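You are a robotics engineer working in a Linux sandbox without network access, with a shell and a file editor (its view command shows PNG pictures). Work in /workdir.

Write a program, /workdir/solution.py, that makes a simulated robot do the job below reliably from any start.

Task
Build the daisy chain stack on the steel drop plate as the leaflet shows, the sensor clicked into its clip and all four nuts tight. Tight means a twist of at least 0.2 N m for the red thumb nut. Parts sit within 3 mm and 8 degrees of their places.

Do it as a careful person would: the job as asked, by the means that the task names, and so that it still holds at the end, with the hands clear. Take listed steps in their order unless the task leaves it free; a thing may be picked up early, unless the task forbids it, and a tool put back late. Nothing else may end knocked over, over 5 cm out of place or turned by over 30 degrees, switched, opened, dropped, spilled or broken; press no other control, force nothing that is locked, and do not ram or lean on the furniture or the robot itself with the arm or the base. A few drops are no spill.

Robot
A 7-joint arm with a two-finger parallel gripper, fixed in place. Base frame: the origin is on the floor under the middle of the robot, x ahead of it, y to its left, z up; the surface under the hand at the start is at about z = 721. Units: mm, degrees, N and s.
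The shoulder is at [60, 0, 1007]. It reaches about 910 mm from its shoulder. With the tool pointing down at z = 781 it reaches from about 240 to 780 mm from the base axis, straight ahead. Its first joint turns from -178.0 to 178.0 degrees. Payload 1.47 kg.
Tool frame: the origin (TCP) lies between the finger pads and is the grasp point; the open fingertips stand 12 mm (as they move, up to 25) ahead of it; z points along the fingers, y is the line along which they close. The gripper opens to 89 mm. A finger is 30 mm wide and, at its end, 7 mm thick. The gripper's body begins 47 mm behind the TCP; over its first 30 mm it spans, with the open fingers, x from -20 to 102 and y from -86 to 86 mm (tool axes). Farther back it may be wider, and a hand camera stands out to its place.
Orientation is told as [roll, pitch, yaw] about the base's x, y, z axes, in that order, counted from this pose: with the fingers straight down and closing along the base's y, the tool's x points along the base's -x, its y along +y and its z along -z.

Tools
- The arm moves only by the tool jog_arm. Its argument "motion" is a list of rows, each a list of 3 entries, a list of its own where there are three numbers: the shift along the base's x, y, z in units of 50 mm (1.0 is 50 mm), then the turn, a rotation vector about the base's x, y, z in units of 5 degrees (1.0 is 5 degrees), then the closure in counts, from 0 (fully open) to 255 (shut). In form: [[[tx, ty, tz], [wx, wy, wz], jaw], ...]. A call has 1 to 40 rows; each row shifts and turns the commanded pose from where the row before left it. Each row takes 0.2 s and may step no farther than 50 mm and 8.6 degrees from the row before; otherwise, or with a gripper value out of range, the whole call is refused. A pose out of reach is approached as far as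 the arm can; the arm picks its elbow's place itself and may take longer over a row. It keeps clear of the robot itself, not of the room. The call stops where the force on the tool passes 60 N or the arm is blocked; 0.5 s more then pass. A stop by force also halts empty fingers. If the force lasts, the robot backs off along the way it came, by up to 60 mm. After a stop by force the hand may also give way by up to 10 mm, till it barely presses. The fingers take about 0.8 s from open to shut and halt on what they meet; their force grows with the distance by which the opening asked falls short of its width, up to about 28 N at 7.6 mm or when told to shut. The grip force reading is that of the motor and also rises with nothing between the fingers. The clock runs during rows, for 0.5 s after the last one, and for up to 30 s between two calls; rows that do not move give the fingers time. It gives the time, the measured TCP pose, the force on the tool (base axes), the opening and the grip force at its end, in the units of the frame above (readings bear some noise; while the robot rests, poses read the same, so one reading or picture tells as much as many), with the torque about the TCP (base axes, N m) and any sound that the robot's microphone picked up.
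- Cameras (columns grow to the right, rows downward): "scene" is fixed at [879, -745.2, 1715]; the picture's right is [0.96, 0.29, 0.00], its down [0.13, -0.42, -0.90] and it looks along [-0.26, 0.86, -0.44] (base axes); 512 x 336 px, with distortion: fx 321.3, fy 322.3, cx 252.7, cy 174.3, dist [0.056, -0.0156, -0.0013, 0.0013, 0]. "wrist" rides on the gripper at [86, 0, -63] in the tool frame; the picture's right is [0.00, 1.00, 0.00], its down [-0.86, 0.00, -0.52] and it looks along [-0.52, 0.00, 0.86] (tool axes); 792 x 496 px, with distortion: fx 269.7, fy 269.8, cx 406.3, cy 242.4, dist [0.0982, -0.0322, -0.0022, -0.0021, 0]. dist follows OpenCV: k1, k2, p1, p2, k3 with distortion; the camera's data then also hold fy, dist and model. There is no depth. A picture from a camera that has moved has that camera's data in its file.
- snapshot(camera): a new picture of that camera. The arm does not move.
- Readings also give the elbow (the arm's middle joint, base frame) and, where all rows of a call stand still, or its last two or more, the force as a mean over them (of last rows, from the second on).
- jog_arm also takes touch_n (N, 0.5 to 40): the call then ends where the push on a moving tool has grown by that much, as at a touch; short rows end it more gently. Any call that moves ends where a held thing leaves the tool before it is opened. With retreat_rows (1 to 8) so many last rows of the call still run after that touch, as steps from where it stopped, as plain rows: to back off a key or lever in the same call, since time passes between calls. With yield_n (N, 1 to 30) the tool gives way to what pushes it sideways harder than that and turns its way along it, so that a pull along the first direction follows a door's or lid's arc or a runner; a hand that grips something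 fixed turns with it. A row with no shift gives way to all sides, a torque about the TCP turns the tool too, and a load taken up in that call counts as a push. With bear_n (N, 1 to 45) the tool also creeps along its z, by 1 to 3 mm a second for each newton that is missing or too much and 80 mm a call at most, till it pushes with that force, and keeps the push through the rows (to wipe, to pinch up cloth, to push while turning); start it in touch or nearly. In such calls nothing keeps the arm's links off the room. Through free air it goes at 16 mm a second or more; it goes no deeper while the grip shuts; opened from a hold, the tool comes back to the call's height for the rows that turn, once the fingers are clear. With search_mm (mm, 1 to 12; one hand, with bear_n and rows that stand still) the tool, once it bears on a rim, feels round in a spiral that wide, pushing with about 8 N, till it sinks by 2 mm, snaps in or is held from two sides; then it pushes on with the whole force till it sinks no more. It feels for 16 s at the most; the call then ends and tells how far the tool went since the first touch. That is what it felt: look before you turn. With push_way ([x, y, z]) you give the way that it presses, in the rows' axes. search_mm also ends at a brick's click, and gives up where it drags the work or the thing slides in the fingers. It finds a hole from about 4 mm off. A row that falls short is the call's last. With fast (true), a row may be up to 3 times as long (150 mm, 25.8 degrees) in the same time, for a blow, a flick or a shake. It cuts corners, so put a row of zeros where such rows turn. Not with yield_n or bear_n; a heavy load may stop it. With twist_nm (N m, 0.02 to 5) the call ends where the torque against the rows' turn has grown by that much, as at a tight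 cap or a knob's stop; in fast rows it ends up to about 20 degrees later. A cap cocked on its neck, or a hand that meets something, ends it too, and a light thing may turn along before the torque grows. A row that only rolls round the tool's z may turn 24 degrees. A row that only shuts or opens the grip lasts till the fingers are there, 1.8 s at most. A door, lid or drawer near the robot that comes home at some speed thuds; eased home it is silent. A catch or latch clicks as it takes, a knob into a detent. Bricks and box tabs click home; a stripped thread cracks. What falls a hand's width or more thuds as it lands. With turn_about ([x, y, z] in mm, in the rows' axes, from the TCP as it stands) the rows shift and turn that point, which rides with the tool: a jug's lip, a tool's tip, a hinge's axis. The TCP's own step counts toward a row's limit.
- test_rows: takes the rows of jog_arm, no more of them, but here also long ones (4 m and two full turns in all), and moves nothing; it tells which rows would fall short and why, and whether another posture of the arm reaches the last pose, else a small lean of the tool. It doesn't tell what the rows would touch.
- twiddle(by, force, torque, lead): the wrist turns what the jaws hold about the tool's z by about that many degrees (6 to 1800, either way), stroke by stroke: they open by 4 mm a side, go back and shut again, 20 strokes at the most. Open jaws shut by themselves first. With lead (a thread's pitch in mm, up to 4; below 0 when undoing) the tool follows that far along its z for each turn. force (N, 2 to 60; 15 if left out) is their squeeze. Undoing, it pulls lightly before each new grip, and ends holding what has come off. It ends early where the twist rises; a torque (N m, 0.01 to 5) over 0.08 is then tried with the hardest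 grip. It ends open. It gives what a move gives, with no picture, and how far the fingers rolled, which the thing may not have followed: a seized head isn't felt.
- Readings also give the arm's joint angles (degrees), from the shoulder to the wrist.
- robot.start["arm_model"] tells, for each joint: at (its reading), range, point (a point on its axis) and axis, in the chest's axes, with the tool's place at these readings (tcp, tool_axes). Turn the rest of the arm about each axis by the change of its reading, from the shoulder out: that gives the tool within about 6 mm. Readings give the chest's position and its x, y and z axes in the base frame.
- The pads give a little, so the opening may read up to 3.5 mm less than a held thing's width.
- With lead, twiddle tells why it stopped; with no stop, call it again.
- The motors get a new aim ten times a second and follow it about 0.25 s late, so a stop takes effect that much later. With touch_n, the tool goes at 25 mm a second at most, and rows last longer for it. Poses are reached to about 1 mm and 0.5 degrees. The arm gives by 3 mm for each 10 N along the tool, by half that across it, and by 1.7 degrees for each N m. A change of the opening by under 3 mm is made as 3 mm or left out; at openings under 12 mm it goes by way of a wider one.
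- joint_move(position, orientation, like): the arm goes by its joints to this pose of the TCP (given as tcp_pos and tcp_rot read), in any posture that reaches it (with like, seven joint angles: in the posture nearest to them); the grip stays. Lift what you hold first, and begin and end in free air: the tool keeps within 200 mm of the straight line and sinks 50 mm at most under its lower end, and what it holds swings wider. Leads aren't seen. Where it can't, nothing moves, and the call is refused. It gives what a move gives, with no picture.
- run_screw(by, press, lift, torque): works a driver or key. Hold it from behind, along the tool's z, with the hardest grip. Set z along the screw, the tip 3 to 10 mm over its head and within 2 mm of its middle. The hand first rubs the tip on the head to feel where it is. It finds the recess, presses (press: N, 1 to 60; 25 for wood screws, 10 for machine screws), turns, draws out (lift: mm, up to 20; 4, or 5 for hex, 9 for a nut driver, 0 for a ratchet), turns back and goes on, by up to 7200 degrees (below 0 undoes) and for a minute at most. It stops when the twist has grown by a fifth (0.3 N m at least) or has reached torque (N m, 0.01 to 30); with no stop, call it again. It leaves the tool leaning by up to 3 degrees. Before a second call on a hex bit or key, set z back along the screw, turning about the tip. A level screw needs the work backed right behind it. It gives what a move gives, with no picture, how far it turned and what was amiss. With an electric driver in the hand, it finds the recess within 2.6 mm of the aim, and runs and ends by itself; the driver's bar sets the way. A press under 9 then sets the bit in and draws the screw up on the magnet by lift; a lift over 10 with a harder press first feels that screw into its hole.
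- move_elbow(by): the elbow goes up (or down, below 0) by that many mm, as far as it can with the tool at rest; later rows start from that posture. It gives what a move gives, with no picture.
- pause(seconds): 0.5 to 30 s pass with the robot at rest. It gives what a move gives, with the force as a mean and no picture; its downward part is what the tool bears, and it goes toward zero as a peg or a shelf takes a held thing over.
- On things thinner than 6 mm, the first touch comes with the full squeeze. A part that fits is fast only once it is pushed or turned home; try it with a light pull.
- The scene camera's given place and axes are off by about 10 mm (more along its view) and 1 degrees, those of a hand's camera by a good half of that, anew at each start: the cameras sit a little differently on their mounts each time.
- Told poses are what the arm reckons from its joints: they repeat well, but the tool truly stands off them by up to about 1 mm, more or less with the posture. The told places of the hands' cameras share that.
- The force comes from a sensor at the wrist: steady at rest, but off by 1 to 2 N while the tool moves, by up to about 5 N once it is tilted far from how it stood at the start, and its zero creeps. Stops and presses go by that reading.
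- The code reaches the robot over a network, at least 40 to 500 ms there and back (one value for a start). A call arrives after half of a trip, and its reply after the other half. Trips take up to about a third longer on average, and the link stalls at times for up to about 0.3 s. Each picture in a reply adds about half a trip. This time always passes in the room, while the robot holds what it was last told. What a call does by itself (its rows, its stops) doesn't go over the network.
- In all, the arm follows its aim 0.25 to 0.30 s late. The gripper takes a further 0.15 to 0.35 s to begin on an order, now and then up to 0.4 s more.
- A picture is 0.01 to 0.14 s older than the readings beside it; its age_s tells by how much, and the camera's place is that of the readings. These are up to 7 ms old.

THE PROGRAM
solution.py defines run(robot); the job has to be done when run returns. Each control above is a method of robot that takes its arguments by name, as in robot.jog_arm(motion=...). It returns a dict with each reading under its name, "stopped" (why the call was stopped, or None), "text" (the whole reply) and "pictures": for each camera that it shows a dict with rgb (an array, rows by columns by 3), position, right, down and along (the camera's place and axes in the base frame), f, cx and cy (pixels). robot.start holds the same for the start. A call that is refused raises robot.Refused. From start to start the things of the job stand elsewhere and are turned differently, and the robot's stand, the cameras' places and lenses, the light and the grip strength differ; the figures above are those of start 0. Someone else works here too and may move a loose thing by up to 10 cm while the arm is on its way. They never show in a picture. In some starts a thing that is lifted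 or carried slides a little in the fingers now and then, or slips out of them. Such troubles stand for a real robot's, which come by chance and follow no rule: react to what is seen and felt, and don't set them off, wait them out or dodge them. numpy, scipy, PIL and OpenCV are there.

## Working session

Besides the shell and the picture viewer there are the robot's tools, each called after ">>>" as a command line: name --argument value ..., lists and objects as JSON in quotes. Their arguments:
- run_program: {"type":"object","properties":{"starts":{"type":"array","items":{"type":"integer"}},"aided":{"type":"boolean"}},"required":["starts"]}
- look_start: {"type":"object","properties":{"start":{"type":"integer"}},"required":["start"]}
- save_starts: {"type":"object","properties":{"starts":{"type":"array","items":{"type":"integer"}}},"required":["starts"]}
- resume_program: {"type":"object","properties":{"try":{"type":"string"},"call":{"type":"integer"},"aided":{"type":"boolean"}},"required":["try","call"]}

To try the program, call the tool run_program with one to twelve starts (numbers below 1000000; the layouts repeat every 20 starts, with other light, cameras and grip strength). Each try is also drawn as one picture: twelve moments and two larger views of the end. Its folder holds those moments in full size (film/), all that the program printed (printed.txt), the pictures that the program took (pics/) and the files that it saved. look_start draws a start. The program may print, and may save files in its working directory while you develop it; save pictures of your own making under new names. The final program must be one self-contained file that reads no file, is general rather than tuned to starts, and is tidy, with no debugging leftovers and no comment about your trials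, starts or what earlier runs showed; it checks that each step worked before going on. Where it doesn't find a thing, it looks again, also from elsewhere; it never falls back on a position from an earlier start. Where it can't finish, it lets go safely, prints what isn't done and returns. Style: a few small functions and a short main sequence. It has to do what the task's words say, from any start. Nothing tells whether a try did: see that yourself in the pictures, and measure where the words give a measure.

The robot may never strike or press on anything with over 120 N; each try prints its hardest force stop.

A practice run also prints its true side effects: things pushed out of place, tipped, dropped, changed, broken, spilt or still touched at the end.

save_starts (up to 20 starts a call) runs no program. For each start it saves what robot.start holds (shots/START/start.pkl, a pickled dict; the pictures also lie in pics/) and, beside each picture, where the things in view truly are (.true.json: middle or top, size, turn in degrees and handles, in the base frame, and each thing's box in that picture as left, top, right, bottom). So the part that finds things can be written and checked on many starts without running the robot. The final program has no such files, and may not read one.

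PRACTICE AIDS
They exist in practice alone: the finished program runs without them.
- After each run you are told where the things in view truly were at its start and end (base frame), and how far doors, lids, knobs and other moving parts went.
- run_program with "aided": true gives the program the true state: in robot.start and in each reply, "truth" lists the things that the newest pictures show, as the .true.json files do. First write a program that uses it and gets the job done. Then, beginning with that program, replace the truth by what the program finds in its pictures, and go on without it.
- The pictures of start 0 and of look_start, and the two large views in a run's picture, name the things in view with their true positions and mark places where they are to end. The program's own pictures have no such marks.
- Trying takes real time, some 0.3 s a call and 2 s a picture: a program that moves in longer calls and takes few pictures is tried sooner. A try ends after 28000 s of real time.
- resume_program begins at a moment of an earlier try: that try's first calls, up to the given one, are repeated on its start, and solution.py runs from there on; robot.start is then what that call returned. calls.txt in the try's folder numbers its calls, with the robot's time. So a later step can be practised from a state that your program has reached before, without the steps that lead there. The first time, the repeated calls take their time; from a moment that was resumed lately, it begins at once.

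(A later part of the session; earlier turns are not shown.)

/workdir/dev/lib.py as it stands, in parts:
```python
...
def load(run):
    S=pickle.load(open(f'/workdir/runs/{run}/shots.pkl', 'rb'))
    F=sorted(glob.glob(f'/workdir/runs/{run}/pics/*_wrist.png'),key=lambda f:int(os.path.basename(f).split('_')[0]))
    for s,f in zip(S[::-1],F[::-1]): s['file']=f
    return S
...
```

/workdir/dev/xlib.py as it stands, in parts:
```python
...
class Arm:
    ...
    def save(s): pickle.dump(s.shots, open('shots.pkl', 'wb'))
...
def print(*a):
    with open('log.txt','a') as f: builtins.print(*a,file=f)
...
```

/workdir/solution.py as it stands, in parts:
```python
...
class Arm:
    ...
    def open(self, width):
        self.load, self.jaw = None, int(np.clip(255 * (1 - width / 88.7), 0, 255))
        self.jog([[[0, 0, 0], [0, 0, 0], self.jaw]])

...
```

>>> run_program --starts '[431,432,433,434,435,436,437,438,439]'

```text
start 431: the program ran to its end; ended at 1366 s after 844 calls; force stops 0; side effects: none; picture: runs/041_start431/film.png
truly, at the start (base frame, mm): short silver spacer middle [671.0, 365.0, 720.0], turned -143.0 degrees; long brass spacer middle [280.0, 398.0, 726.0], turned 161.0 degrees; short silver spacer middle [426.0, 547.0, 720.0], turned 50.0 degrees; long brass spacer middle [281.0, 316.0, 726.0], turned 127.0 degrees; short silver spacer middle [321.0, 600.0, 720.0], turned -35.0 degrees; long brass spacer middle [482.0, 298.0, 732.0], turned 88.0 degrees; short silver spacer middle [350.0, 559.0, 720.0], turned -129.0 degrees; green daisy chain board middle [77.0, 520.0, 722.0], turned -79.0 degrees; blue daisy chain board middle [209.0, 678.0, 722.0], turned -44.0 degrees; red thumb nut middle [384.0, 305.0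, 721.0], turned -28.0 degrees; red thumb nut middle [578.0, 222.0, 721.0], turned -94.0 degrees; red thumb nut middle [467.0, 520.0, 721.0], turned -116.0 degrees; red thumb nut middle [548.0, 390.0, 727.0], turned -57.0 degrees; purple shock sensor middle [341.0, 700.0, 722.0], turned 148.0 degrees
truly, at the end (base frame, mm): green daisy chain board middle [319.0, 463.0, 748.0], turned -38.0 degrees; blue daisy chain board middle [320.0, 463.0, 773.0], turned -38.0 degrees; red thumb nut middle [294.0, 521.0, 774.0], turned 26.0 degrees; red thumb nut middle [346.0, 406.0, 774.0], turned 60.0 degrees; red thumb nut middle [382.0, 452.0, 774.0], turned 158.0 degrees; red thumb nut middle [258.0, 475.0, 774.0], turned 18.0 degrees; purple shock sensor middle [395.0, 405.0, 740.0], turned 142.0 degrees; steel drop plate middle [332.0, 454.0, 744.0], turned -38.0 degrees

start 432: the program ran to its end; ended at 1470 s after 930 calls; force stops 0; side effects: none; picture: runs/041_start432/film.png
truly, at the start (base frame, mm): short silver spacer middle [490.0, 483.0, 732.0], turned -163.0 degrees; long brass spacer middle [359.0, 596.0, 738.0], turned -164.0 degrees; short silver spacer middle [374.0, 141.0, 732.0], turned -163.0 degrees; long brass spacer middle [268.0, 354.0, 738.0], turned -11.0 degrees; long brass spacer middle [520.0, 531.0, 738.0], turned -160.0 degrees; short silver spacer middle [288.0, 313.0, 732.0], turned 38.0 degrees; long brass spacer middle [448.0, 341.0, 744.0], turned -145.0 degrees; green daisy chain board middle [285.0, 681.0, 735.0], turned -144.0 degrees; blue daisy chain board middle [133.0, 714.0, 735.0], turned 65.0 degrees; red thumb nut middle [532.0, 232.0, 734.0], turned -151.0 degrees; red thumb nut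 middle [416.0, 285.0, 740.0], turned 112.0 degrees; red thumb nut middle [413.0, 559.0, 734.0], turned 39.0 degrees; red thumb nut middle [390.0, 222.0, 740.0], turned 154.0 degrees; purple shock sensor middle [406.0, 634.0, 734.0], turned -175.0 degrees; steel drop plate middle [283.0, 478.0, 757.0], turned -46.0 degrees; red banana plug middle [578.0, 249.0, 732.0], turned -42.0 degrees
truly, at the end (base frame, mm): green daisy chain board middle [272.0, 490.0, 761.0], turned -46.0 degrees; blue daisy chain board middle [272.0, 490.0, 786.0], turned -46.0 degrees; red thumb nut middle [291.0, 430.0, 787.0], turned 54.0 degrees; red thumb nut middle [332.0, 470.0, 787.0], turned -101.0 degrees; red thumb nut middle [254.0, 550.0, 787.0], turned -19.0 degrees; red thumb nut middle [213.0, 510.0, 787.0], turned -86.0 degrees; purple shock sensor middle [339.0, 422.0, 753.0], turned 136.0 degrees; steel drop plate middle [284.0, 479.0, 757.0], turned -46.0 degrees; red banana plug middle [582.0, 252.0, 732.0], turned -47.0 degrees; red test lead middle [517.0, 150.0, 729.0]; daisy chain stack leaflet middle [535.0, 725.0, 859.0], turned -49.0 degrees

start 433: the program ran to its end; ended at 1232 s after 825 calls; force stops 0; side effects: none; picture: runs/041_start433/film.png
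truly, at the start (base frame, mm): short silver spacer middle [391.0, 358.0, 735.0], turned -43.0 degrees; long brass spacer middle [588.0, 265.0, 741.0], turned 42.0 degrees; short silver spacer middle [754.0, 351.0, 735.0], turned -85.0 degrees; long brass spacer middle [338.0, 348.0, 741.0], turned -26.0 degrees; short silver spacer middle [630.0, 168.0, 741.0], turned -77.0 degrees; long brass spacer middle [656.0, 100.0, 741.0], turned -142.0 degrees; short silver spacer middle [638.0, 342.0, 735.0], turned 14.0 degrees; long brass spacer middle [507.0, 55.0, 741.0], turned -22.0 degrees; green daisy chain board middle [434.0, 225.0, 737.0], turned 89.0 degrees; blue daisy chain board middle [276.0, 452.0, 737.0], turned 175.0 degrees; red thumb nut middle [526.0, 473.0, 736.0], turned -59.0 degrees; red thumb nut middle [707.0, 106.0, 736.0], turned -70.0 degrees; red thumb nut middle [582.0, 15.0, 736.0], turned -98.0 degrees; red thumb nut middle [620.0, 400.0, 736.0], turned -6.0 degrees; purple shock sensor middle [572.0, 439.0, 737.0], turned -141.0 degrees; steel drop plate middle [491.0, 373.0, 759.0], turned -52.0 degrees
truly, at the end (base frame, mm): long brass spacer middle [424.0, 412.0, 768.0], turned 4.0 degrees; green daisy chain board middle [482.0, 385.0, 763.0], turned -52.0 degrees; blue daisy chain board middle [481.0, 386.0, 788.0], turned -52.0 degrees; red thumb nut middle [470.0, 448.0, 789.0], turned -135.0 degrees; red thumb nut middle [425.0, 412.0, 789.0], turned -75.0 degrees; red thumb nut middle [493.0, 324.0, 789.0], turned 53.0 degrees; red thumb nut middle [539.0, 359.0, 789.0], turned -78.0 degrees; purple shock sensor middle [540.0, 311.0, 755.0], turned -51.0 degrees; steel drop plate middle [492.0, 373.0, 759.0], turned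 -52.0 degrees; red banana plug middle [746.0, 66.0, 735.0], turned -9.0 degrees

start 434: the program ran to its end; ended at 1332 s after 956 calls; force stops 0; side effects: none; picture: runs/041_start434/film.png
truly, at the start (base frame, mm): short silver spacer middle [700.0, 416.0, 718.0], turned 89.0 degrees; long brass spacer middle [516.0, 56.0, 724.0], turned -147.0 degrees; short silver spacer middle [582.0, 387.0, 718.0], turned -78.0 degrees; long brass spacer middle [427.0, 278.0, 724.0], turned 72.0 degrees; short silver spacer middle [403.0, 201.0, 718.0], turned -127.0 degrees; long brass spacer middle [461.0, 244.0, 724.0], turned 65.0 degrees; short silver spacer middle [653.0, 136.0, 718.0], turned -5.0 degrees; long brass spacer middle [378.0, 538.0, 724.0], turned -25.0 degrees; green daisy chain board middle [252.0, 538.0, 721.0], turned 30.0 degrees; blue daisy chain board middle [545.0, 526.0, 721.0], turned -25.0 degrees; red thumb nut middle [820.0, 353.0, 720.0], turned 179.0 degrees; red thumb nut middle [596.0, 226.0, 726.0], turned 164.0 degrees; red thumb nut middle [694.0, 351.0, 724.0], turned -45.0 degrees; red thumb nut middle [443.0, 160.0, 720.0], turned 137.0 degrees; purple shock sensor middle [413.0, 584.0, 720.0], turned -180.0 degrees; steel drop plate middle [448.0, 420.0, 743.0], turned -49.0 degrees
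truly, at the end (base frame, mm): green daisy chain board middle [439.0, 432.0, 747.0], turned -50.0 degrees; blue daisy chain board middle [438.0, 432.0, 772.0], turned -50.0 degrees; red thumb nut middle [452.0, 371.0, 773.0], turned -39.0 degrees; red thumb nut middle [497.0, 408.0, 773.0], turned -64.0 degrees; red thumb nut middle [424.0, 494.0, 773.0], turned -22.0 degrees; red thumb nut middle [380.0, 456.0, 773.0], turned -102.0 degrees; purple shock sensor middle [500.0, 360.0, 738.0], turned 130.0 degrees; steel drop plate middle [449.0, 420.0, 743.0], turned -50.0 degrees; red test lead middle [672.0, 87.0, 715.0]

start 435: the program ran to its end; ended at 1254 s after 808 calls; force stops 0; side effects: none; picture: runs/041_start435/film.png
truly, at the start (base frame, mm): short silver spacer middle [497.0, 312.0, 741.0], turned -102.0 degrees; long brass spacer middle [464.0, 367.0, 747.0], turned -123.0 degrees; short silver spacer middle [608.0, 336.0, 735.0], turned -69.0 degrees; long brass spacer middle [454.0, 510.0, 741.0], turned -88.0 degrees; short silver spacer middle [158.0, 494.0, 735.0], turned -149.0 degrees; long brass spacer middle [436.0, 247.0, 747.0], turned -20.0 degrees; short silver spacer middle [304.0, 245.0, 735.0], turned -166.0 degrees; long brass spacer middle [276.0, 290.0, 741.0], turned 142.0 degrees; green daisy chain board middle [29.0, 580.0, 737.0], turned -133.0 degrees; blue daisy chain board middle [145.0, 666.0, 737.0], turned -32.0 degrees; red thumb nut middle [521.0, 192.0, 736.0], turned -153.0 degrees; red thumb nut middle [444.0, 192.0, 736.0], turned -168.0 degrees; red thumb nut middle [305.0, 362.0, 736.0], turned 35.0 degrees; red thumb nut middle [574.0, 297.0, 736.0], turned -148.0 degrees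; purple shock sensor middle [316.0, 629.0, 737.0], turned -108.0 degrees; red test lead middle [542.0, 155.0, 731.0]
truly, at the end (base frame, mm): green daisy chain board middle [273.0, 518.0, 763.0], turned -43.0 degrees; blue daisy chain board middle [274.0, 517.0, 789.0], turned -43.0 degrees; red thumb nut middle [295.0, 458.0, 789.0], turned -76.0 degrees; red thumb nut middle [335.0, 501.0, 789.0], turned -11.0 degrees; red thumb nut middle [252.0, 577.0, 789.0], turned -173.0 degrees; red thumb nut middle [213.0, 535.0, 789.0], turned 90.0 degrees; purple shock sensor middle [343.0, 453.0, 755.0], turned 136.0 degrees; steel drop plate middle [285.0, 507.0, 759.0], turned -43.0 degrees; daisy chain stack leaflet middle [496.0, 663.0, 861.0], turned -43.0 degrees; red banana plug middle [600.0, 276.0, 735.0], turned -34.0 degrees; red test lead middle [542.0, 155.0, 731.0]

start 436: the program ran to its end; ended at 1237 s after 865 calls; force stops 0; side effects: none; picture: runs/041_start436/film.png
truly, at the start (base frame, mm): short silver spacer middle [373.0, 588.0, 729.0], turned 29.0 degrees; long brass spacer middle [389.0, 229.0, 741.0], turned 43.0 degrees; short silver spacer middle [142.0, 383.0, 729.0], turned 123.0 degrees; long brass spacer middle [466.0, 281.0, 741.0], turned 53.0 degrees; short silver spacer middle [193.0, 354.0, 729.0], turned 137.0 degrees; long brass spacer middle [492.0, 473.0, 735.0], turned 152.0 degrees; short silver spacer middle [584.0, 176.0, 729.0], turned 69.0 degrees; long brass spacer middle [452.0, 397.0, 735.0], turned 70.0 degrees; green daisy chain board middle [161.0, 564.0, 731.0], turned -38.0 degrees; blue daisy chain board middle [254.0, 700.0, 731.0], turned 58.0 degrees; red thumb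 nut middle [547.0, 377.0, 731.0], turned -11.0 degrees; red thumb nut middle [501.0, 150.0, 730.0], turned 100.0 degrees; red thumb nut middle [199.0, 425.0, 730.0], turned -33.0 degrees; red thumb nut middle [264.0, 354.0, 730.0], turned -135.0 degrees; purple shock sensor middle [82.0, 495.0, 731.0], turned -69.0 degrees; steel drop plate middle [314.0, 435.0, 753.0], turned -48.0 degrees
truly, at the end (base frame, mm): green daisy chain board middle [301.0, 448.0, 757.0], turned -49.0 degrees; blue daisy chain board middle [301.0, 448.0, 783.0], turned -49.0 degrees; red thumb nut middle [242.0, 471.0, 783.0], turned 139.0 degrees; red thumb nut middle [316.0, 387.0, 783.0], turned 177.0 degrees; red thumb nut middle [360.0, 425.0, 783.0], turned 67.0 degrees; red thumb nut middle [286.0, 509.0, 783.0], turned -24.0 degrees; purple shock sensor middle [364.0, 377.0, 749.0], turned -48.0 degrees; steel drop plate middle [312.0, 436.0, 753.0], turned -49.0 degrees; daisy chain stack leaflet middle [627.0, 612.0, 855.0], turned -51.0 degrees

start 437: the program ran to its end; ended at 1439 s after 848 calls; force stops 0; side effects: none; picture: runs/041_start437/film.png
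truly, at the start (base frame, mm): short silver spacer middle [417.0, 593.0, 729.0], turned 138.0 degrees; long brass spacer middle [597.0, 275.0, 735.0], turned -43.0 degrees; short silver spacer middle [374.0, 116.0, 729.0], turned 73.0 degrees; long brass spacer middle [417.0, 271.0, 741.0], turned 175.0 degrees; short silver spacer middle [551.0, 474.0, 729.0], turned -24.0 degrees; long brass spacer middle [360.0, 543.0, 735.0], turned 14.0 degrees; short silver spacer middle [577.0, 209.0, 729.0], turned 81.0 degrees; long brass spacer middle [217.0, 434.0, 735.0], turned 105.0 degrees; green daisy chain board middle [63.0, 524.0, 731.0], turned -55.0 degrees; blue daisy chain board middle [183.0, 662.0, 731.0], turned -57.0 degrees; red thumb nut middle [271.0, 283.0, 730.0], turned -46.0 degrees; red thumb nut middle [537.0, 193.0, 730.0], turned -50.0 degrees; red thumb nut middle [427.0, 501.0, 730.0], turned 42.0 degrees; red thumb nut middle [519.0, 417.0, 730.0], turned 76.0 degrees; purple shock sensor middle [317.0, 665.0, 731.0], turned 134.0 degrees; red test lead middle [540.0, 39.0, 725.0]
truly, at the end (base frame, mm): green daisy chain board middle [292.0, 465.0, 757.0], turned -50.0 degrees; blue daisy chain board middle [293.0, 465.0, 783.0], turned -50.0 degrees; red thumb nut middle [351.0, 441.0, 783.0], turned 76.0 degrees; red thumb nut middle [307.0, 404.0, 783.0], turned 130.0 degrees; red thumb nut middle [279.0, 527.0, 783.0], turned 116.0 degrees; red thumb nut middle [234.0, 489.0, 783.0], turned -125.0 degrees; purple shock sensor middle [354.0, 393.0, 749.0], turned -48.0 degrees; steel drop plate middle [303.0, 453.0, 753.0], turned -50.0 degrees; red banana plug middle [575.0, 154.0, 729.0], turned -27.0 degrees; daisy chain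 stack leaflet middle [477.0, 737.0, 856.0], turned -46.0 degrees

start 438: the program ran to its end; ended at 1611 s after 1040 calls; force stops 0; side effects: none; picture: runs/041_start438/film.png
truly, at the start (base frame, mm): short silver spacer middle [441.0, 455.0, 724.0], turned -147.0 degrees; long brass spacer middle [227.0, 405.0, 730.0], turned 60.0 degrees; short silver spacer middle [448.0, 363.0, 730.0], turned 76.0 degrees; long brass spacer middle [499.0, 502.0, 730.0], turned 72.0 degrees; short silver spacer middle [202.0, 442.0, 724.0], turned -44.0 degrees; long brass spacer middle [386.0, 585.0, 730.0], turned 74.0 degrees; short silver spacer middle [514.0, 541.0, 724.0], turned 40.0 degrees; long brass spacer middle [437.0, 303.0, 736.0], turned 88.0 degrees; green daisy chain board middle [105.0, 587.0, 726.0], turned -9.0 degrees; blue daisy chain board middle [265.0, 793.0, 726.0], turned 134.0 degrees; red thumb nut middle [655.0, 451.0, 725.0], turned -168.0 degrees; red thumb nut middle [332.0, 356.0, 725.0], turned -38.0 degrees; red thumb nut middle [553.0, 217.0, 725.0], turned 136.0 degrees; red thumb nut middle [599.0, 280.0, 725.0], turned 22.0 degrees; purple shock sensor middle [460.0, 581.0, 726.0], turned 58.0 degrees; steel drop plate middle [312.0, 497.0, 748.0], turned -44.0 degrees
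truly, at the end (base frame, mm): green daisy chain board middle [301.0, 508.0, 752.0], turned -45.0 degrees; blue daisy chain board middle [300.0, 507.0, 778.0], turned -44.0 degrees; red thumb nut middle [361.0, 489.0, 779.0], turned 168.0 degrees; red thumb nut middle [281.0, 567.0, 779.0], turned 117.0 degrees; red thumb nut middle [320.0, 447.0, 779.0], turned -50.0 degrees; red thumb nut middle [240.0, 526.0, 779.0], turned -174.0 degrees; purple shock sensor middle [369.0, 441.0, 744.0], turned 47.0 degrees; steel drop plate middle [312.0, 496.0, 748.0], turned -45.0 degrees; red test lead middle [564.0, 130.0, 720.0]

start 439: the program ran to its end; ended at 1369 s after 857 calls; force stops 0; side effects: none; picture: runs/041_start439/film.png
truly, at the start (base frame, mm): long brass spacer middle [360.0, 544.0, 738.0], turned 122.0 degrees; short silver spacer middle [310.0, 660.0, 732.0], turned 125.0 degrees; long brass spacer middle [457.0, 222.0, 738.0], turned -4.0 degrees; short silver spacer middle [308.0, 237.0, 732.0], turned -120.0 degrees; long brass spacer middle [93.0, 422.0, 738.0], turned -84.0 degrees; long brass spacer middle [346.0, 624.0, 738.0], turned 105.0 degrees; green daisy chain board middle [17.0, 672.0, 734.0], turned 135.0 degrees; blue daisy chain board middle [135.0, 750.0, 734.0], turned 148.0 degrees; red thumb nut middle [241.0, 292.0, 733.0], turned -176.0 degrees; red thumb nut middle [496.0, 331.0, 733.0], turned -178.0 degrees; red thumb nut middle [516.0, 538.0, 733.0], turned -82.0 degrees; red thumb nut middle [378.0, 374.0, 740.0], turned 96.0 degrees; purple shock sensor middle [132.0, 612.0, 734.0], turned -46.0 degrees; red test lead middle [554.0, 168.0, 730.0]; red banana plug middle [553.0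, 283.0, 732.0], turned -11.0 degrees; yellow test lead middle [589.0, 137.0, 728.0]
truly, at the end (base frame, mm): green daisy chain board middle [218.0, 544.0, 760.0], turned -40.0 degrees; blue daisy chain board middle [219.0, 543.0, 785.0], turned -40.0 degrees; red thumb nut middle [280.0, 530.0, 786.0], turned -32.0 degrees; red thumb nut middle [243.0, 486.0, 786.0], turned 37.0 degrees; red thumb nut middle [157.0, 558.0, 786.0], turned -124.0 degrees; red thumb nut middle [194.0, 602.0, 786.0], turned 95.0 degrees; purple shock sensor middle [291.0, 483.0, 752.0], turned -40.0 degrees; steel drop plate middle [231.0, 533.0, 756.0], turned -40.0 degrees; red banana plug middle [553.0, 283.0, 732.0], turned -11.0 degrees
```

```bash
cd /workdir && wc -c runs/04[01]_*/printed.txt && grep -n -i "sensor" solution.py | head -80; python - <<'E'
import json,glob
for f in sorted(glob.glob('shots/*/pics/*wrist*.true.json'))[:20]:
    d=json.load(open(f))
    L=d if isinstance(d,list) else d.get('things',d)
    for t in L:
        if 'sensor' in str(t.get('name','')): print(f,t)
E
```

```text
0 runs/040_start430/printed.txt
0 runs/041_start431/printed.txt
0 runs/041_start432/printed.txt
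0 runs/041_start433/printed.txt
0 runs/041_start434/printed.txt
0 runs/041_start435/printed.txt
0 runs/041_start436/printed.txt
0 runs/041_start437/printed.txt
0 runs/041_start438/printed.txt
0 runs/041_start439/printed.txt
0 total
148:SENSOR = Kind("sensor", [box(0, 0, 0, 20, 16, 16), rod(0, 0, 20, 24, 5.5)], (245, 315), 24, 14)
554:    turns = [(0, yaw) for yaw in (range(0, 90, 15) if kind is SENSOR else [0])]
555:    if tumbled or kind is SENSOR:
556:        turns += product([90], range(0, 360 if kind in (SENSOR, NUT) else 180, 15))
583:    """Settles which end of a sensor has the stud and which side of a board the label."""
584:    if thing.kind is SENSOR and thing.axes[2, 2] < 0.7:
586:        stud = filling(SENSOR.solids[1])
634:    if thing.upright or thing.kind is SENSOR:
679:    """Where the plate may be, going by its clip or by the sensor in that."""
681:    for marker, level, count in ((CLIP, 0, 25), (SENSOR, PLATE_TOP, 3)):
871:STOCK = {SENSOR: 1, SILVER: 4, GREEN: 1, BRASS: 4, BLUE: 1, NUT: 4}
941:        self.take_stock(views, (SENSOR, SILVER, BRASS, NUT))
1140:    if load.kind is SENSOR:
1382:    line_up(bench, kind, seat, CLIP_TOP if kind is SENSOR else POST_TOP)
1383:    if kind is SENSOR:
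1411:    """Snaps the held sensor into its clip; the fingertips push its top if the pads won't hold."""
1417:    top = bench.plate.at([CLIP_X, 0, height + SENSOR.height])
1421:        raise Mishap("the sensor didn't click in")
1507:STEPS = [(SENSOR, (CLIP_X, 0, PLATE_TOP), click_in),
shots/0/pics/000_wrist.true.json {'name': 'purple shock sensor', 'centre': [404.0, 525.0, 729.0], 'size': [16.0, 16.0, 24.0], 'yaw': -177.0, 'tilt': 90, 'foot_top_z': [721.0, 737.0], 'box': [486, 266, 499, 281]}
shots/1/pics/000_wrist.true.json {'name': 'purple shock sensor', 'centre': [453.0, 531.0, 721.0], 'size': [16.0, 16.0, 24.0], 'yaw': -45.0, 'tilt': 90, 'foot_top_z': [713.0, 729.0], 'box': [467, 298, 484, 315]}
shots/10/pics/000_wrist.true.json {'name': 'purple shock sensor', 'centre': [465.0, 546.0, 720.0], 'size': [16.0, 16.0, 24.0], 'yaw': 47.0, 'tilt': 90, 'foot_top_z': [712.0, 728.0], 'box': [779, 152, 809, 176]}
shots/100/pics/000_wrist.true.json {'name': 'purple shock sensor', 'centre': [404.0, 525.0, 729.0], 'size': [16.0, 16.0, 24.0], 'yaw': -177.0, 'tilt': 90, 'foot_top_z': [721.0, 737.0], 'box': [698, 187, 730, 209]}
shots/101/pics/000_wrist.true.json {'name': 'purple shock sensor', 'centre': [453.0, 531.0, 721.0], 'size': [16.0, 16.0, 24.0], 'yaw': -45.0, 'tilt': 90, 'foot_top_z': [713.0, 729.0]}
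shots/102/pics/000_wrist.true.json {'name': 'purple shock sensor', 'centre': [392.0, 491.0, 734.0], 'size': [16.0, 16.0, 24.0], 'yaw': -117.0, 'tilt': 90, 'foot_top_z': [726.0, 742.0], 'box': [450, 262, 467, 277]}
shots/104/pics/000_wrist.true.json {'name': 'purple shock sensor', 'centre': [420.0, 624.0, 732.0], 'size': [16.0, 16.0, 24.0], 'yaw': 70.0, 'tilt': 90, 'foot_top_z': [724.0, 740.0], 'box': [496, 347, 513, 362]}
shots/105/pics/000_wrist.true.json {'name': 'purple shock sensor', 'centre': [127.0, 712.0, 732.0], 'size': [16.0, 16.0, 24.0], 'yaw': 1.0, 'tilt': 90, 'foot_top_z': [724.0, 740.0], 'box': [531, 244, 549, 261]}
shots/106/pics/000_wrist.true.json {'name': 'purple shock sensor', 'centre': [637.0, 324.0, 735.0], 'size': [16.0, 16.0, 24.0], 'yaw': 24.0, 'tilt': 90, 'foot_top_z': [727.0, 743.0], 'box': [371, 371, 383, 385]}
shots/107/pics/000_wrist.true.json {'name': 'purple shock sensor', 'centre': [144.0, 568.0, 718.0], 'size': [16.0, 16.0, 24.0], 'yaw': -173.0, 'tilt': 90, 'foot_top_z': [710.0, 726.0], 'box': [432, 271, 445, 289]}
shots/108/pics/000_wrist.true.json {'name': 'purple shock sensor', 'centre': [311.0, 536.0, 721.0], 'size': [16.0, 16.0, 24.0], 'yaw': 154.0, 'tilt': 90, 'foot_top_z': [713.0, 729.0], 'box': [471, 321, 485, 335]}
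shots/109/pics/000_wrist.true.json {'name': 'purple shock sensor', 'centre': [116.0, 525.0, 729.0], 'size': [16.0, 16.0, 24.0], 'yaw': -156.0, 'tilt': 90, 'foot_top_z': [721.0, 737.0]}
shots/11/pics/000_wrist.true.json {'name': 'purple shock sensor', 'centre': [341.0, 700.0, 722.0], 'size': [16.0, 16.0, 24.0], 'yaw': 148.0, 'tilt': 90, 'foot_top_z': [714.0, 730.0]}
shots/110/pics/000_wrist.true.json {'name': 'purple shock sensor', 'centre': [465.0, 546.0, 720.0], 'size': [16.0, 16.0, 24.0], 'yaw': 47.0, 'tilt': 90, 'foot_top_z': [712.0, 728.0], 'box': [742, 151, 774, 175]}
shots/111/pics/000_wrist.true.json {'name': 'purple shock sensor', 'centre': [341.0, 700.0, 722.0], 'size': [16.0, 16.0, 24.0], 'yaw': 148.0, 'tilt': 90, 'foot_top_z': [714.0, 730.0], 'box': [787, 177, 822, 201]}
shots/112/pics/000_wrist.true.json {'name': 'purple shock sensor', 'centre': [406.0, 634.0, 734.0], 'size': [16.0, 16.0, 24.0], 'yaw': -175.0, 'tilt': 90, 'foot_top_z': [726.0, 742.0], 'box': [661, 148, 689, 170]}
shots/113/pics/000_wrist.true.json {'name': 'purple shock sensor', 'centre': [572.0, 439.0, 737.0], 'size': [16.0, 16.0, 24.0], 'yaw': -141.0, 'tilt': 90, 'foot_top_z': [729.0, 745.0], 'box': [519, 249, 541, 271]}
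shots/114/pics/000_wrist.true.json {'name': 'purple shock sensor', 'centre': [413.0, 584.0, 720.0], 'size': [16.0, 16.0, 24.0], 'yaw': -180.0, 'tilt': 90, 'foot_top_z': [712.0, 728.0], 'box': [577, 274, 596, 290]}
shots/115/pics/000_wrist.true.json {'name': 'purple shock sensor', 'centre': [316.0, 629.0, 737.0], 'size': [16.0, 16.0, 24.0], 'yaw': -108.0, 'tilt': 90, 'foot_top_z': [729.0, 745.0], 'box': [632, 64, 667, 86]}
```

View /workdir/runs/041_start438/film.png

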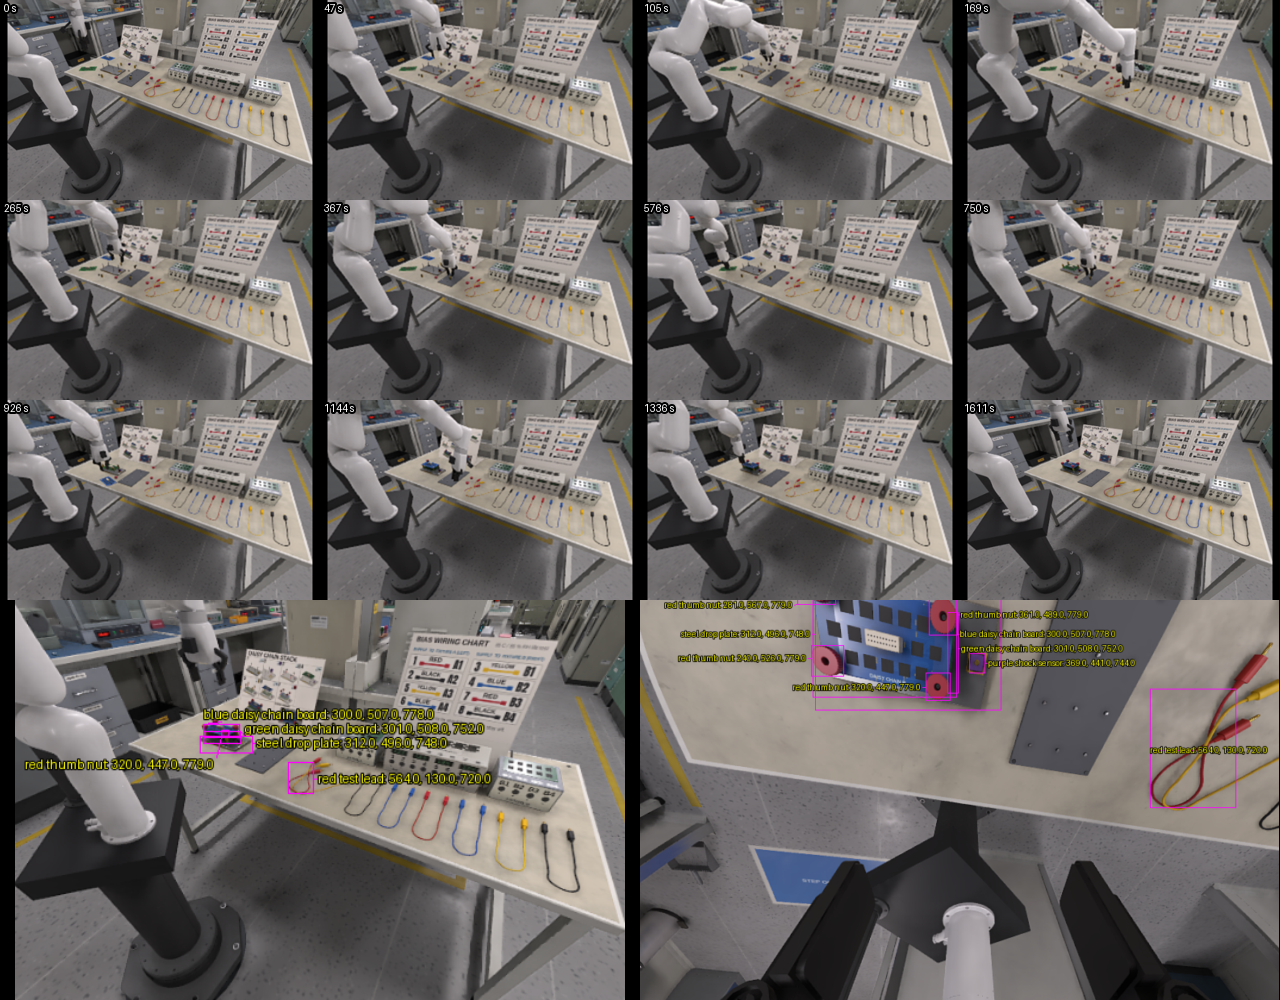

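```bash
cd /workdir && python - <<'E'
import json,glob,numpy as np,os
from PIL import Image, ImageDraw
def crops(run,pt,half,n,after=0,before=10**6):
    out=[]
    for f in sorted(glob.glob(f'runs/{run}/pics/*_wrist.json'),key=lambda s:int(os.path.basename(s).split('_')[0])):
        k=int(os.path.basename(f).split('_')[0])
        if not after<=k<=before: continue
        c=json.load(open(f))
        d=np.array(pt)-np.array(c['position'])
        z=d@np.array(c['along'])
        if z<30: continue
        fx=c.get('f',c.get('fx'))
        x=d@np.array(c['right'])/z; y=d@np.array(c['down'])/z
        r2=x*x+y*y; s=1+c['dist'][0]*r2+c['dist'][1]*r2*r2
        u=c['cx']+fx*x*s; v=c['cy']+fx*y*s; h=half*fx/z
        if r2<2 and h*0.7<u<792-h*.7 and h*.7<v<496-h*.7: out.append((z,k,f,u,v,h))
    out.sort()
    return out[:n]
L=crops('041_start438',[369,441,744],22,400)
L=sorted(L[:120],key=lambda t:t[1])[::5][:24]
o=Image.new('RGB',(6*240,4*240))
for i,(z,k,f,u,v,h) in enumerate(L):
    m=Image.open(f.replace('.json','.png')).crop((int(u-h),int(v-h),int(u+h),int(v+h))).resize((240,240),Image.LANCZOS)
    ImageDraw.Draw(m).text((2,2),str(k),fill=(255,255,0))
    o.paste(m,((i%6)*240,(i//6)*240))
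o.save('/tmp/a.png')
E
ls /workdir/*.png /workdir/dev/*.png /tmp/*leaf* 2>/dev/null; ls runs | head -8
```

```text
003_start0
003_start10
003_start3
003_start6
008_start1
008_start11
008_start12
008_start13
```

View /tmp/a.png

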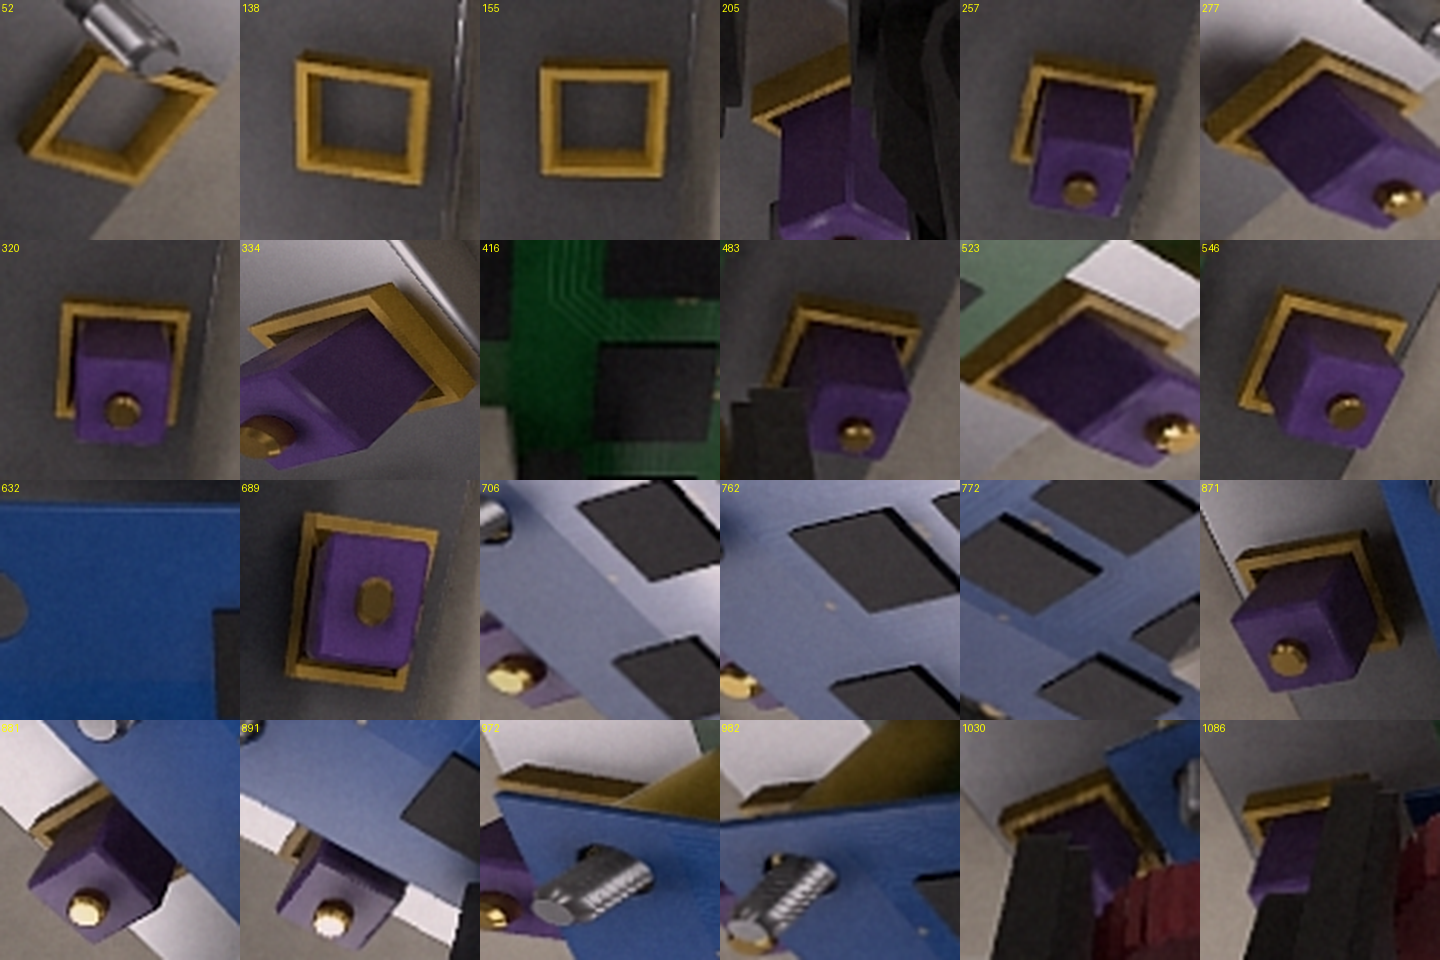

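```bash
cd /workdir && sed -n 1225,1596p solution.py
```

```text
    for attempt in range(8):
        if not bench.best_guess(kind):
            bench.take_stock(bench.sweep(), [kind])
        if not (guess := bench.best_guess(kind)):
            break
        bench.parts.remove(guess)
        found = look_closely(bench, guess)
        bench.remember(found)
        for part in found:
            close = np.hypot(*(part.middle - guess.middle)[:2]) < 45
            if close and part.score >= min(SURE, found[0].score) - 0.02 * attempt:
                bench.parts.remove(part)
                return part
    raise Mishap(f"no loose {kind.name} was found")


def sight_load(arm, view):
    """How far the held part shows off its known place, across the line of sight."""
    across = np.cross(arm.load.middle - CAMERA, [0, 1, 0])
    shifts = np.arange(-8, 8.1, 0.1)
    ways = np.outer(shifts, arm.axes @ across / np.linalg.norm(across))
    return shifts[edge_match([view.screened(view.screens[:2])], arm.held, ways).argmax()]


def grasp(bench, part, offset, axes):
    """Has a last look at the part and closes the fingers on it."""
    arm, width = bench.arm, grip_width(part, axes)
    arm.open(width + GAP)
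    bench.travel(part.middle + offset + part.up * 28, axes)
    views = [bench.snap()]
    part.foot = best_pose(views, [part], 4, 1).foot
    fit(views, [part], LEVEL)
    if rate(views, part) < FAINT:
        raise Mishap(f"the {part.kind.name} has moved")
    if arm.move(point := part.middle + offset, step=3, touch_n=4):
        if arm.position[2] > point[2] + 4.5:
            raise Mishap("something is in the fingers' way")
        arm.move(arm.aim + UP)
    arm.shut()
    load = part.seen_from(arm.position, axes)
    if not (9 if askew(load) else width - 3) < arm.opening < width + 2:
        raise Mishap(f"the {part.kind.name} isn't gripped squarely")
    arm.load = replace(load, foot=load.foot - [0, load.middle[1], 0])


def pick(bench, part):
    """Takes the part and lifts it."""
    offset, axes = plan_grasp(bench, part)
    try:
        grasp(bench, part, offset, axes)
    except Mishap:
        bench.duds.append((part, axes))
        bench.remember([replace(part, score=HANDLED)])
        raise
    bench.arm.load_sighting = sight_load(bench.arm, bench.snap())
    bench.rise()


def set_down(bench):
    """Puts the held part on a free spot, upright if the hand can lean that far."""
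    arm, load, opening = bench.arm, bench.arm.load, bench.arm.opening + GAP
    lean, best_side = upright_lean(load), 0
    if askew(load):
        lean = hand_angles(arm.axes)[1]
    elif not LEAST_LEAN - 3 < lean < MOST_LEAN + 3:
        lean, best_side = np.clip(lean - 90 * np.sign(lean), LEAST_LEAN, MOST_LEAN), 90
    rim = np.vstack([outline(load.kind, eye)[0] for eye in (UP * 1e3, UP * -1e3)])
    lowest = (np.vstack([load.at(rim), finger_points(arm.opening)]) @ hand(0, lean)[2]).min()
    poses = []
    for rank, spot in enumerate(bench.free_spots(85 if load.kind in BOARDS else 45)):
        for side in range(-120, 121, 30):
            axes = hand(azimuth(spot) + side, lean)
            point = bench.under(spot - axes @ load.middle) - UP * lowest
            part = load.carried_by(point, axes)
            cost = 0.1 * rank + 0.02 * abs(abs(side) - best_side) + 5 * bench.crowding(part.at(rim))
            if not part.upright:
                retake = hand(heading(part.axes[:, 2]), MOST_LEAN - 93)
                cost += min(100, bench.hand_cost(grip_point(part, retake), retake, opening))
            poses.append((cost, point, axes, opening))
    point, axes = bench.choose(poses)
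    bench.mark(load.carried_by(point, axes), 3, 2)  # another spot is to be tried next time
    bench.travel(point + UP * 16, axes)
    arm.feel(-20, 3, 1.5)
    part = replace(arm.held, score=HANDLED)
    arm.open(opening)
    bench.rise()
    if abs(lean) > 20:
        arm.move(arm.aim, hand(azimuth(point)))
        arm.straighten()
    bench.remember([part])


def fetch(bench, kind):
    """Ends with a part of the kind held squarely; one taken otherwise is set down and retaken."""
    for attempt in range(5):
        pick(bench, part := locate(bench, kind))
        shifted = abs(bench.arm.load_sighting) > 2.5 + 1.5 * attempt
        if ready_to_fit(bench.plate, bench.arm.load) and part.axes[2, 2] > 0.999 and not shifted:
            return
        set_down(bench)
    raise Mishap(f"the {kind.name} won't stand upright")


# ---------------------------------------------------------------- fitting parts

NUT_START = 59.2  # height of a nut's foot where the thread begins; its pitch is 1 mm
TOP_BOARD_SEAT = (STACK_X, 0, 51.6)
WRIST_RANGE = 160
TIGHT, TIGHT_ENOUGH = 0.3, 0.21
DABS = np.array([(0, 0), (-1, 0), (1, 0), (0, 1), (0, -1), (-1.9, 0), (1.9, 0),
                 *product((1.1, -1.1), repeat=2), (0, 0)])


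def foot_height(bench):
    return bench.arm.held.foot[2] - bench.z


def line_up(bench, kind, seat, entry):
    """Brings the held part over its seat, with its foot just above the height `entry`."""
    arm, known = bench.arm, bench.plate

    def pose(height):
        axes = placing_axes(bench.plate, arm.load, seat)
        return bench.plate.at([*seat[:2], height]) - axes @ arm.load.foot, axes

    views = bench.follow_plate(*pose(entry), (130, -130) if kind in BOARDS else (0,))
    if kind in BOARDS and np.linalg.norm(bench.plate.foot - known.foot) < 3:
        bench.plate = known  # a held board hides too much of the plate for a fine fit
    bench.travel(*pose(entry + 14))
    view = bench.snap()
    if abs(sight_load(arm, view) - arm.load_sighting) > 1.2:
        raise Mishap(f"the {kind.name} has slid in the fingers")
    if kind not in BOARDS:
        fit([*views, view], [bench.plate], LEVEL, (3, 2, 2))
        if edge_match([view], bench.plate)[0] < FAINT:
            raise Mishap("the plate has moved")
    for height in (7, 3.5):
        arm.move(*pose(entry + height))


def feel_way_in(bench, inside, stride):
    """Lowers the held part's foot below that height, dabbing about for the way if it catches."""
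    arm = bench.arm
    above, level = arm.aim, hand(hand_angles(arm.axes)[0])[:, :2]
    for count, dab in enumerate(DABS):
        if count:
            if arm.feel(above[2] - arm.aim[2], 8, 3):
                return
            arm.move(above + stride * level @ dab)
        arm.feel(inside - 2.5 - foot_height(bench), 4)
        if foot_height(bench) < inside + 0.1 * count:
            return
    raise Mishap(f"the {arm.load.kind.name} doesn't find its way in")


def put_on(bench, kind, seat):
    """Starts the held part on its way: into the clip's mouth or over the tips of the posts."""
    line_up(bench, kind, seat, CLIP_TOP if kind is SENSOR else POST_TOP)
    if kind is SENSOR:
        feel_way_in(bench, PLATE_TOP + 3.3, 0.9)
    else:
        feel_way_in(bench, NUT_START + 1.5 if kind is NUT else POST_TOP - 3.5, 1.4)


def lower_home(bench, height):
    """Slides the held part down its posts."""
    for step in (4, 2, 2):
        if foot_height(bench) > height + 1:
            bench.arm.feel(height - foot_height(bench), 7, step)
    if foot_height(bench) > height + 2.5:
        raise Mishap(f"the {bench.arm.load.kind.name} didn't go home")


def press_till_snap(arm):
    """Presses straight down, ever harder, till a snap is heard; tells whether one was."""
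    lowest = arm.position[2] - 3.5
    way = -UP - 0.2 * turn("z", azimuth(arm.position))[:, 0]  # the arm bows outward under load
    for _ in range(16):
        if "snap" in arm.sounds or arm.force[2] > 46 or arm.position[2] < lowest:
            break
        arm.move(arm.aim + 2.5 * way + arm.force * [0.15, 0.15, 0], step=1, touch_n=20)
    arm.move(arm.position + 0.5 * UP, step=3, touch_n=40)
    return "snap" in arm.sounds


def click_in(bench, height):
    """Snaps the held sensor into its clip; the fingertips push its top if the pads won't hold."""
    arm = bench.arm
    if press_till_snap(arm):
        return
    let_go(bench)
    arm.shut()
    top = bench.plate.at([CLIP_X, 0, height + SENSOR.height])
    bench.travel(top + UP * (tip_reach(0) + 8), arm.aim_axes)
    arm.feel(-10, 3)
    if not press_till_snap(arm):
        raise Mishap("the sensor didn't click in")


def start_thread(bench):
    """Turns the nut under a light push till a light pull shows that the thread has it."""
    arm, turned = bench.arm, 0.0
    for _ in range(2):
        turned += WRIST_RANGE - arm.joints[6]
        arm.roll(WRIST_RANGE - arm.joints[6], 12, bear_n=4)
        arm.forget_aim()
        arm.feel(1, 10)
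        if arm.feel(3.5, 3, 0.5):
            return turned
        arm.feel(-6, 3)
        arm.roll(-WRIST_RANGE - arm.joints[6], 12)
    raise Mishap("the nut didn't take the thread")


def regrip_nut(arm, height):
    """Winds the open hand back and shuts it on the nut; tells the twist reading's zero."""
    arm.open(38)
    arm.roll(-WRIST_RANGE - arm.joints[6], 23.5)
    arm.move(np.r_[arm.aim[:2], height])
    zero = arm.twist
    arm.shut()
    if not 21 < arm.opening < 27:
        raise Mishap("the nut isn't between the fingers")
    return zero


def run_stroke(arm, free):
    """Turns the nut, quickly for `free` degrees and then slowly; tells whether it has seated."""
    if free > 30 and arm.roll(min(free, WRIST_RANGE - arm.joints[6]), 23.5, twist_nm=0.15):
        return True
    room = WRIST_RANGE - arm.joints[6]
    return room > 30 and arm.roll(room, 8.1, twist_nm=0.12)


def stack_turn(bench):
    """How far the top board shows turned clockwise about the hand."""
    views, pivot = [bench.snap()], bench.arm.position
    board = Thing(BLUE, bench.plate.axes, bench.plate.at(TOP_BOARD_SEAT) - pivot)
    return max(np.arange(-5, 20, 0.5),
               key=lambda angle: edge_match(views, board.carried_by(pivot, turn("z", -angle)))[0])


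def tighten(bench, height):
    """Turns the seated nut on in small steps till it bears a tight twist at rest.

    Less margin has to do where the pads slip or the loose plate starts to turn along.
    """
    arm = bench.arm
    zero, borne, before = regrip_nut(arm, height), 0.0, stack_turn(bench)
    for count in range(45):
        arm.roll(4, 5)
        borne, turned = max(borne, arm.twist - zero), stack_turn(bench) - before
        wanted = TIGHT_ENOUGH if turned > 1.5 else np.interp(count, [10, 30], [TIGHT, TIGHT_ENOUGH])
        if borne >= wanted:
            return
        if turned > 7.5:
            print(f"A thumb nut may not be tight: the plate turned along at {borne:.2f} N m.")
            return
        if turned > 1.5:
            arm.feel(height - 3 - arm.aim[2], 20)  # holds the plate down on the bench
    raise Mishap("the nut doesn't come tight")


def screw_down(bench, height):
    """Runs the held nut down its post and tightens it."""
    arm = bench.arm
    left = 360 * (min(foot_height(bench), NUT_START) - height)
    lowest = bench.z + height + arm.load.foot[2]
    if left > 1200:
        left -= start_thread(bench)
    for _ in range(12):
        regrip_nut(arm, lowest + max(left, 0) / 360)
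        before = arm.joints[6]
        seated = run_stroke(arm, left - 150)
        left -= arm.joints[6] - before
        if seated and left < 600:
            break
    tighten(bench, lowest)


# ---------------------------------------------------------------- the job

STEPS = [(SENSOR, (CLIP_X, 0, PLATE_TOP), click_in),
         *[(SILVER, (x, y, PLATE_TOP), lower_home) for x, y in POSTS],
         (GREEN, (STACK_X, 0, 26.0), lower_home),
         *[(BRASS, (x, y, 27.6), lower_home) for x, y in POSTS],
         (BLUE, TOP_BOARD_SEAT, lower_home),
         *[(NUT, (x, y, 53.2), screw_down) for x, y in POSTS]]


def let_go(bench):
    bench.arm.open(max(bench.arm.opening, 14) + 12)
    bench.rise()


def on_seat(bench, kind, seat):
    """The part of that kind which the pictures show on the seat, or None."""
    bench.arm.open(89)
    place = bench.plate.at(seat)
    side = np.clip(wrap(hand_angles(bench.arm.axes)[0] - azimuth(place)), -140, 140)
    views = bench.follow_plate(place, hand(azimuth(place) + side), (35, -35))
    part = best_pose(views, [Thing(kind, bench.plate.axes, bench.plate.at(seat) + UP * lift)
                             for lift in range(10 if kind is NUT else 2)], 1, 1)
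    fit(views, [part], [1, 1, 1, 0, 0, 2], (2, 2))
    return part if rate(views, part) > (FAINT / 1.5 if kind is SILVER else GOOD) else None


def recover(bench, trouble):
    """Gets the hand empty and clear after a mishap. A part that sticks is left where it is."""
    arm = bench.arm
    if isinstance(trouble, Astray):
        lost = trouble.part
        bench.remember([Thing(lost.kind, np.eye(3), bench.under(lost.foot), HANDLED)])
    if not arm.load or arm.feel(max(2, bench.clear_height - arm.aim[2]), 9, 3):
        let_go(bench)
    arm.straighten()
    if arm.load:
        set_down(bench)


def do_step(bench, kind, seat, secure):
    """Puts one part on the stack, trying again after mishaps."""
    trouble = part = None
    bench.arm.sounds = ""
    for _ in range(8):
        try:
            if trouble:
                recover(bench, trouble)
                part = on_seat(bench, kind, seat)
            bench.arm.straighten()
            if part and secure is lower_home:
                return
            if part:
                grasp(bench, part, *plan_grasp(bench, part))
            else:
                fetch(bench, kind)
                put_on(bench, kind, seat)
            secure(bench, seat[2])
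            let_go(bench)
            if on_seat(bench, kind, seat):
                return
            raise Astray(Thing(kind, np.eye(3), bench.plate.at(seat)), "doesn't show on its seat")
        except (Mishap, bench.arm.robot.Refused) as error:
            trouble = error
    raise trouble


def give_up(bench, trouble):
    """Empties the hand; a part that finds no free spot is lowered till it touches."""
    arm = bench.arm
    with suppress(Mishap, arm.robot.Refused):
        recover(bench, trouble)
    with suppress(Mishap, arm.robot.Refused):
        if arm.load:
            arm.feel(bench.z - arm.aim[2], 3, 5)
    with suppress(Mishap, arm.robot.Refused):
        let_go(bench)


def run(robot):
    bench, done = Bench(Arm(robot)), 0
    try:
        bench.get_to_know()
        bench.touch_plate()
        for kind, seat, secure in STEPS:
            do_step(bench, kind, seat, secure)
            bench.add_to_stack(kind, seat)
            done += 1
        bench.arm.go_home()
    except (Mishap, robot.Refused) as error:
        print(f"Stopped: {error}. Not fitted:", ", ".join(kind.name for kind, _, _ in STEPS[done:]))
        give_up(bench, error)
```

```bash
cd /workdir && cat > /tmp/leaf.py <<'E'
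import json,glob,numpy as np,os,cv2
best=[]
for run,pt,yaw in (('041_start435',[496,663,861],-43),('041_start437',[477,737,856],-46),('040_start430',[674,581,845],-50),('041_start432',[535,725,859],-49)):
    for f in glob.glob(f'runs/{run}/pics/*_wrist.json'):
        c=json.load(open(f)); d=np.array(pt)-np.array(c['position']); z=d@np.array(c['along'])
        if z<30: continue
        x=d@np.array(c['right'])/z; y=d@np.array(c['down'])/z
        if abs(x)<.9 and abs(y)<.62: best.append((np.linalg.norm(d)*(1+abs(y)),f,x,y))
best.sort(); print(best[:4])
ims=[cv2.imread(b[1].replace('.json','.png')) for b in best[:16:4]]
cv2.imwrite('/tmp/b.png',np.vstack([np.hstack(ims[:2]),np.hstack(ims[2:4])]))
E
python /tmp/leaf.py
```

```text
[]Traceback (most recent call last):
  File "/tmp/leaf.py", line 11, in <module>
    cv2.imwrite('/tmp/b.png',np.vstack([np.hstack(ims[:2]),np.hstack(ims[2:4])]))
                                        ~~~~~~~~~^^^^^^^^^
    return _nx.concatenate(arrs, 1, dtype=dtype, casting=casting)
           ~~~~~~~~~~~~~~~^^^^^^^^^^^^^^^^^^^^^^^^^^^^^^^^^^^^^^^
ValueError: need at least one array to concatenate
```

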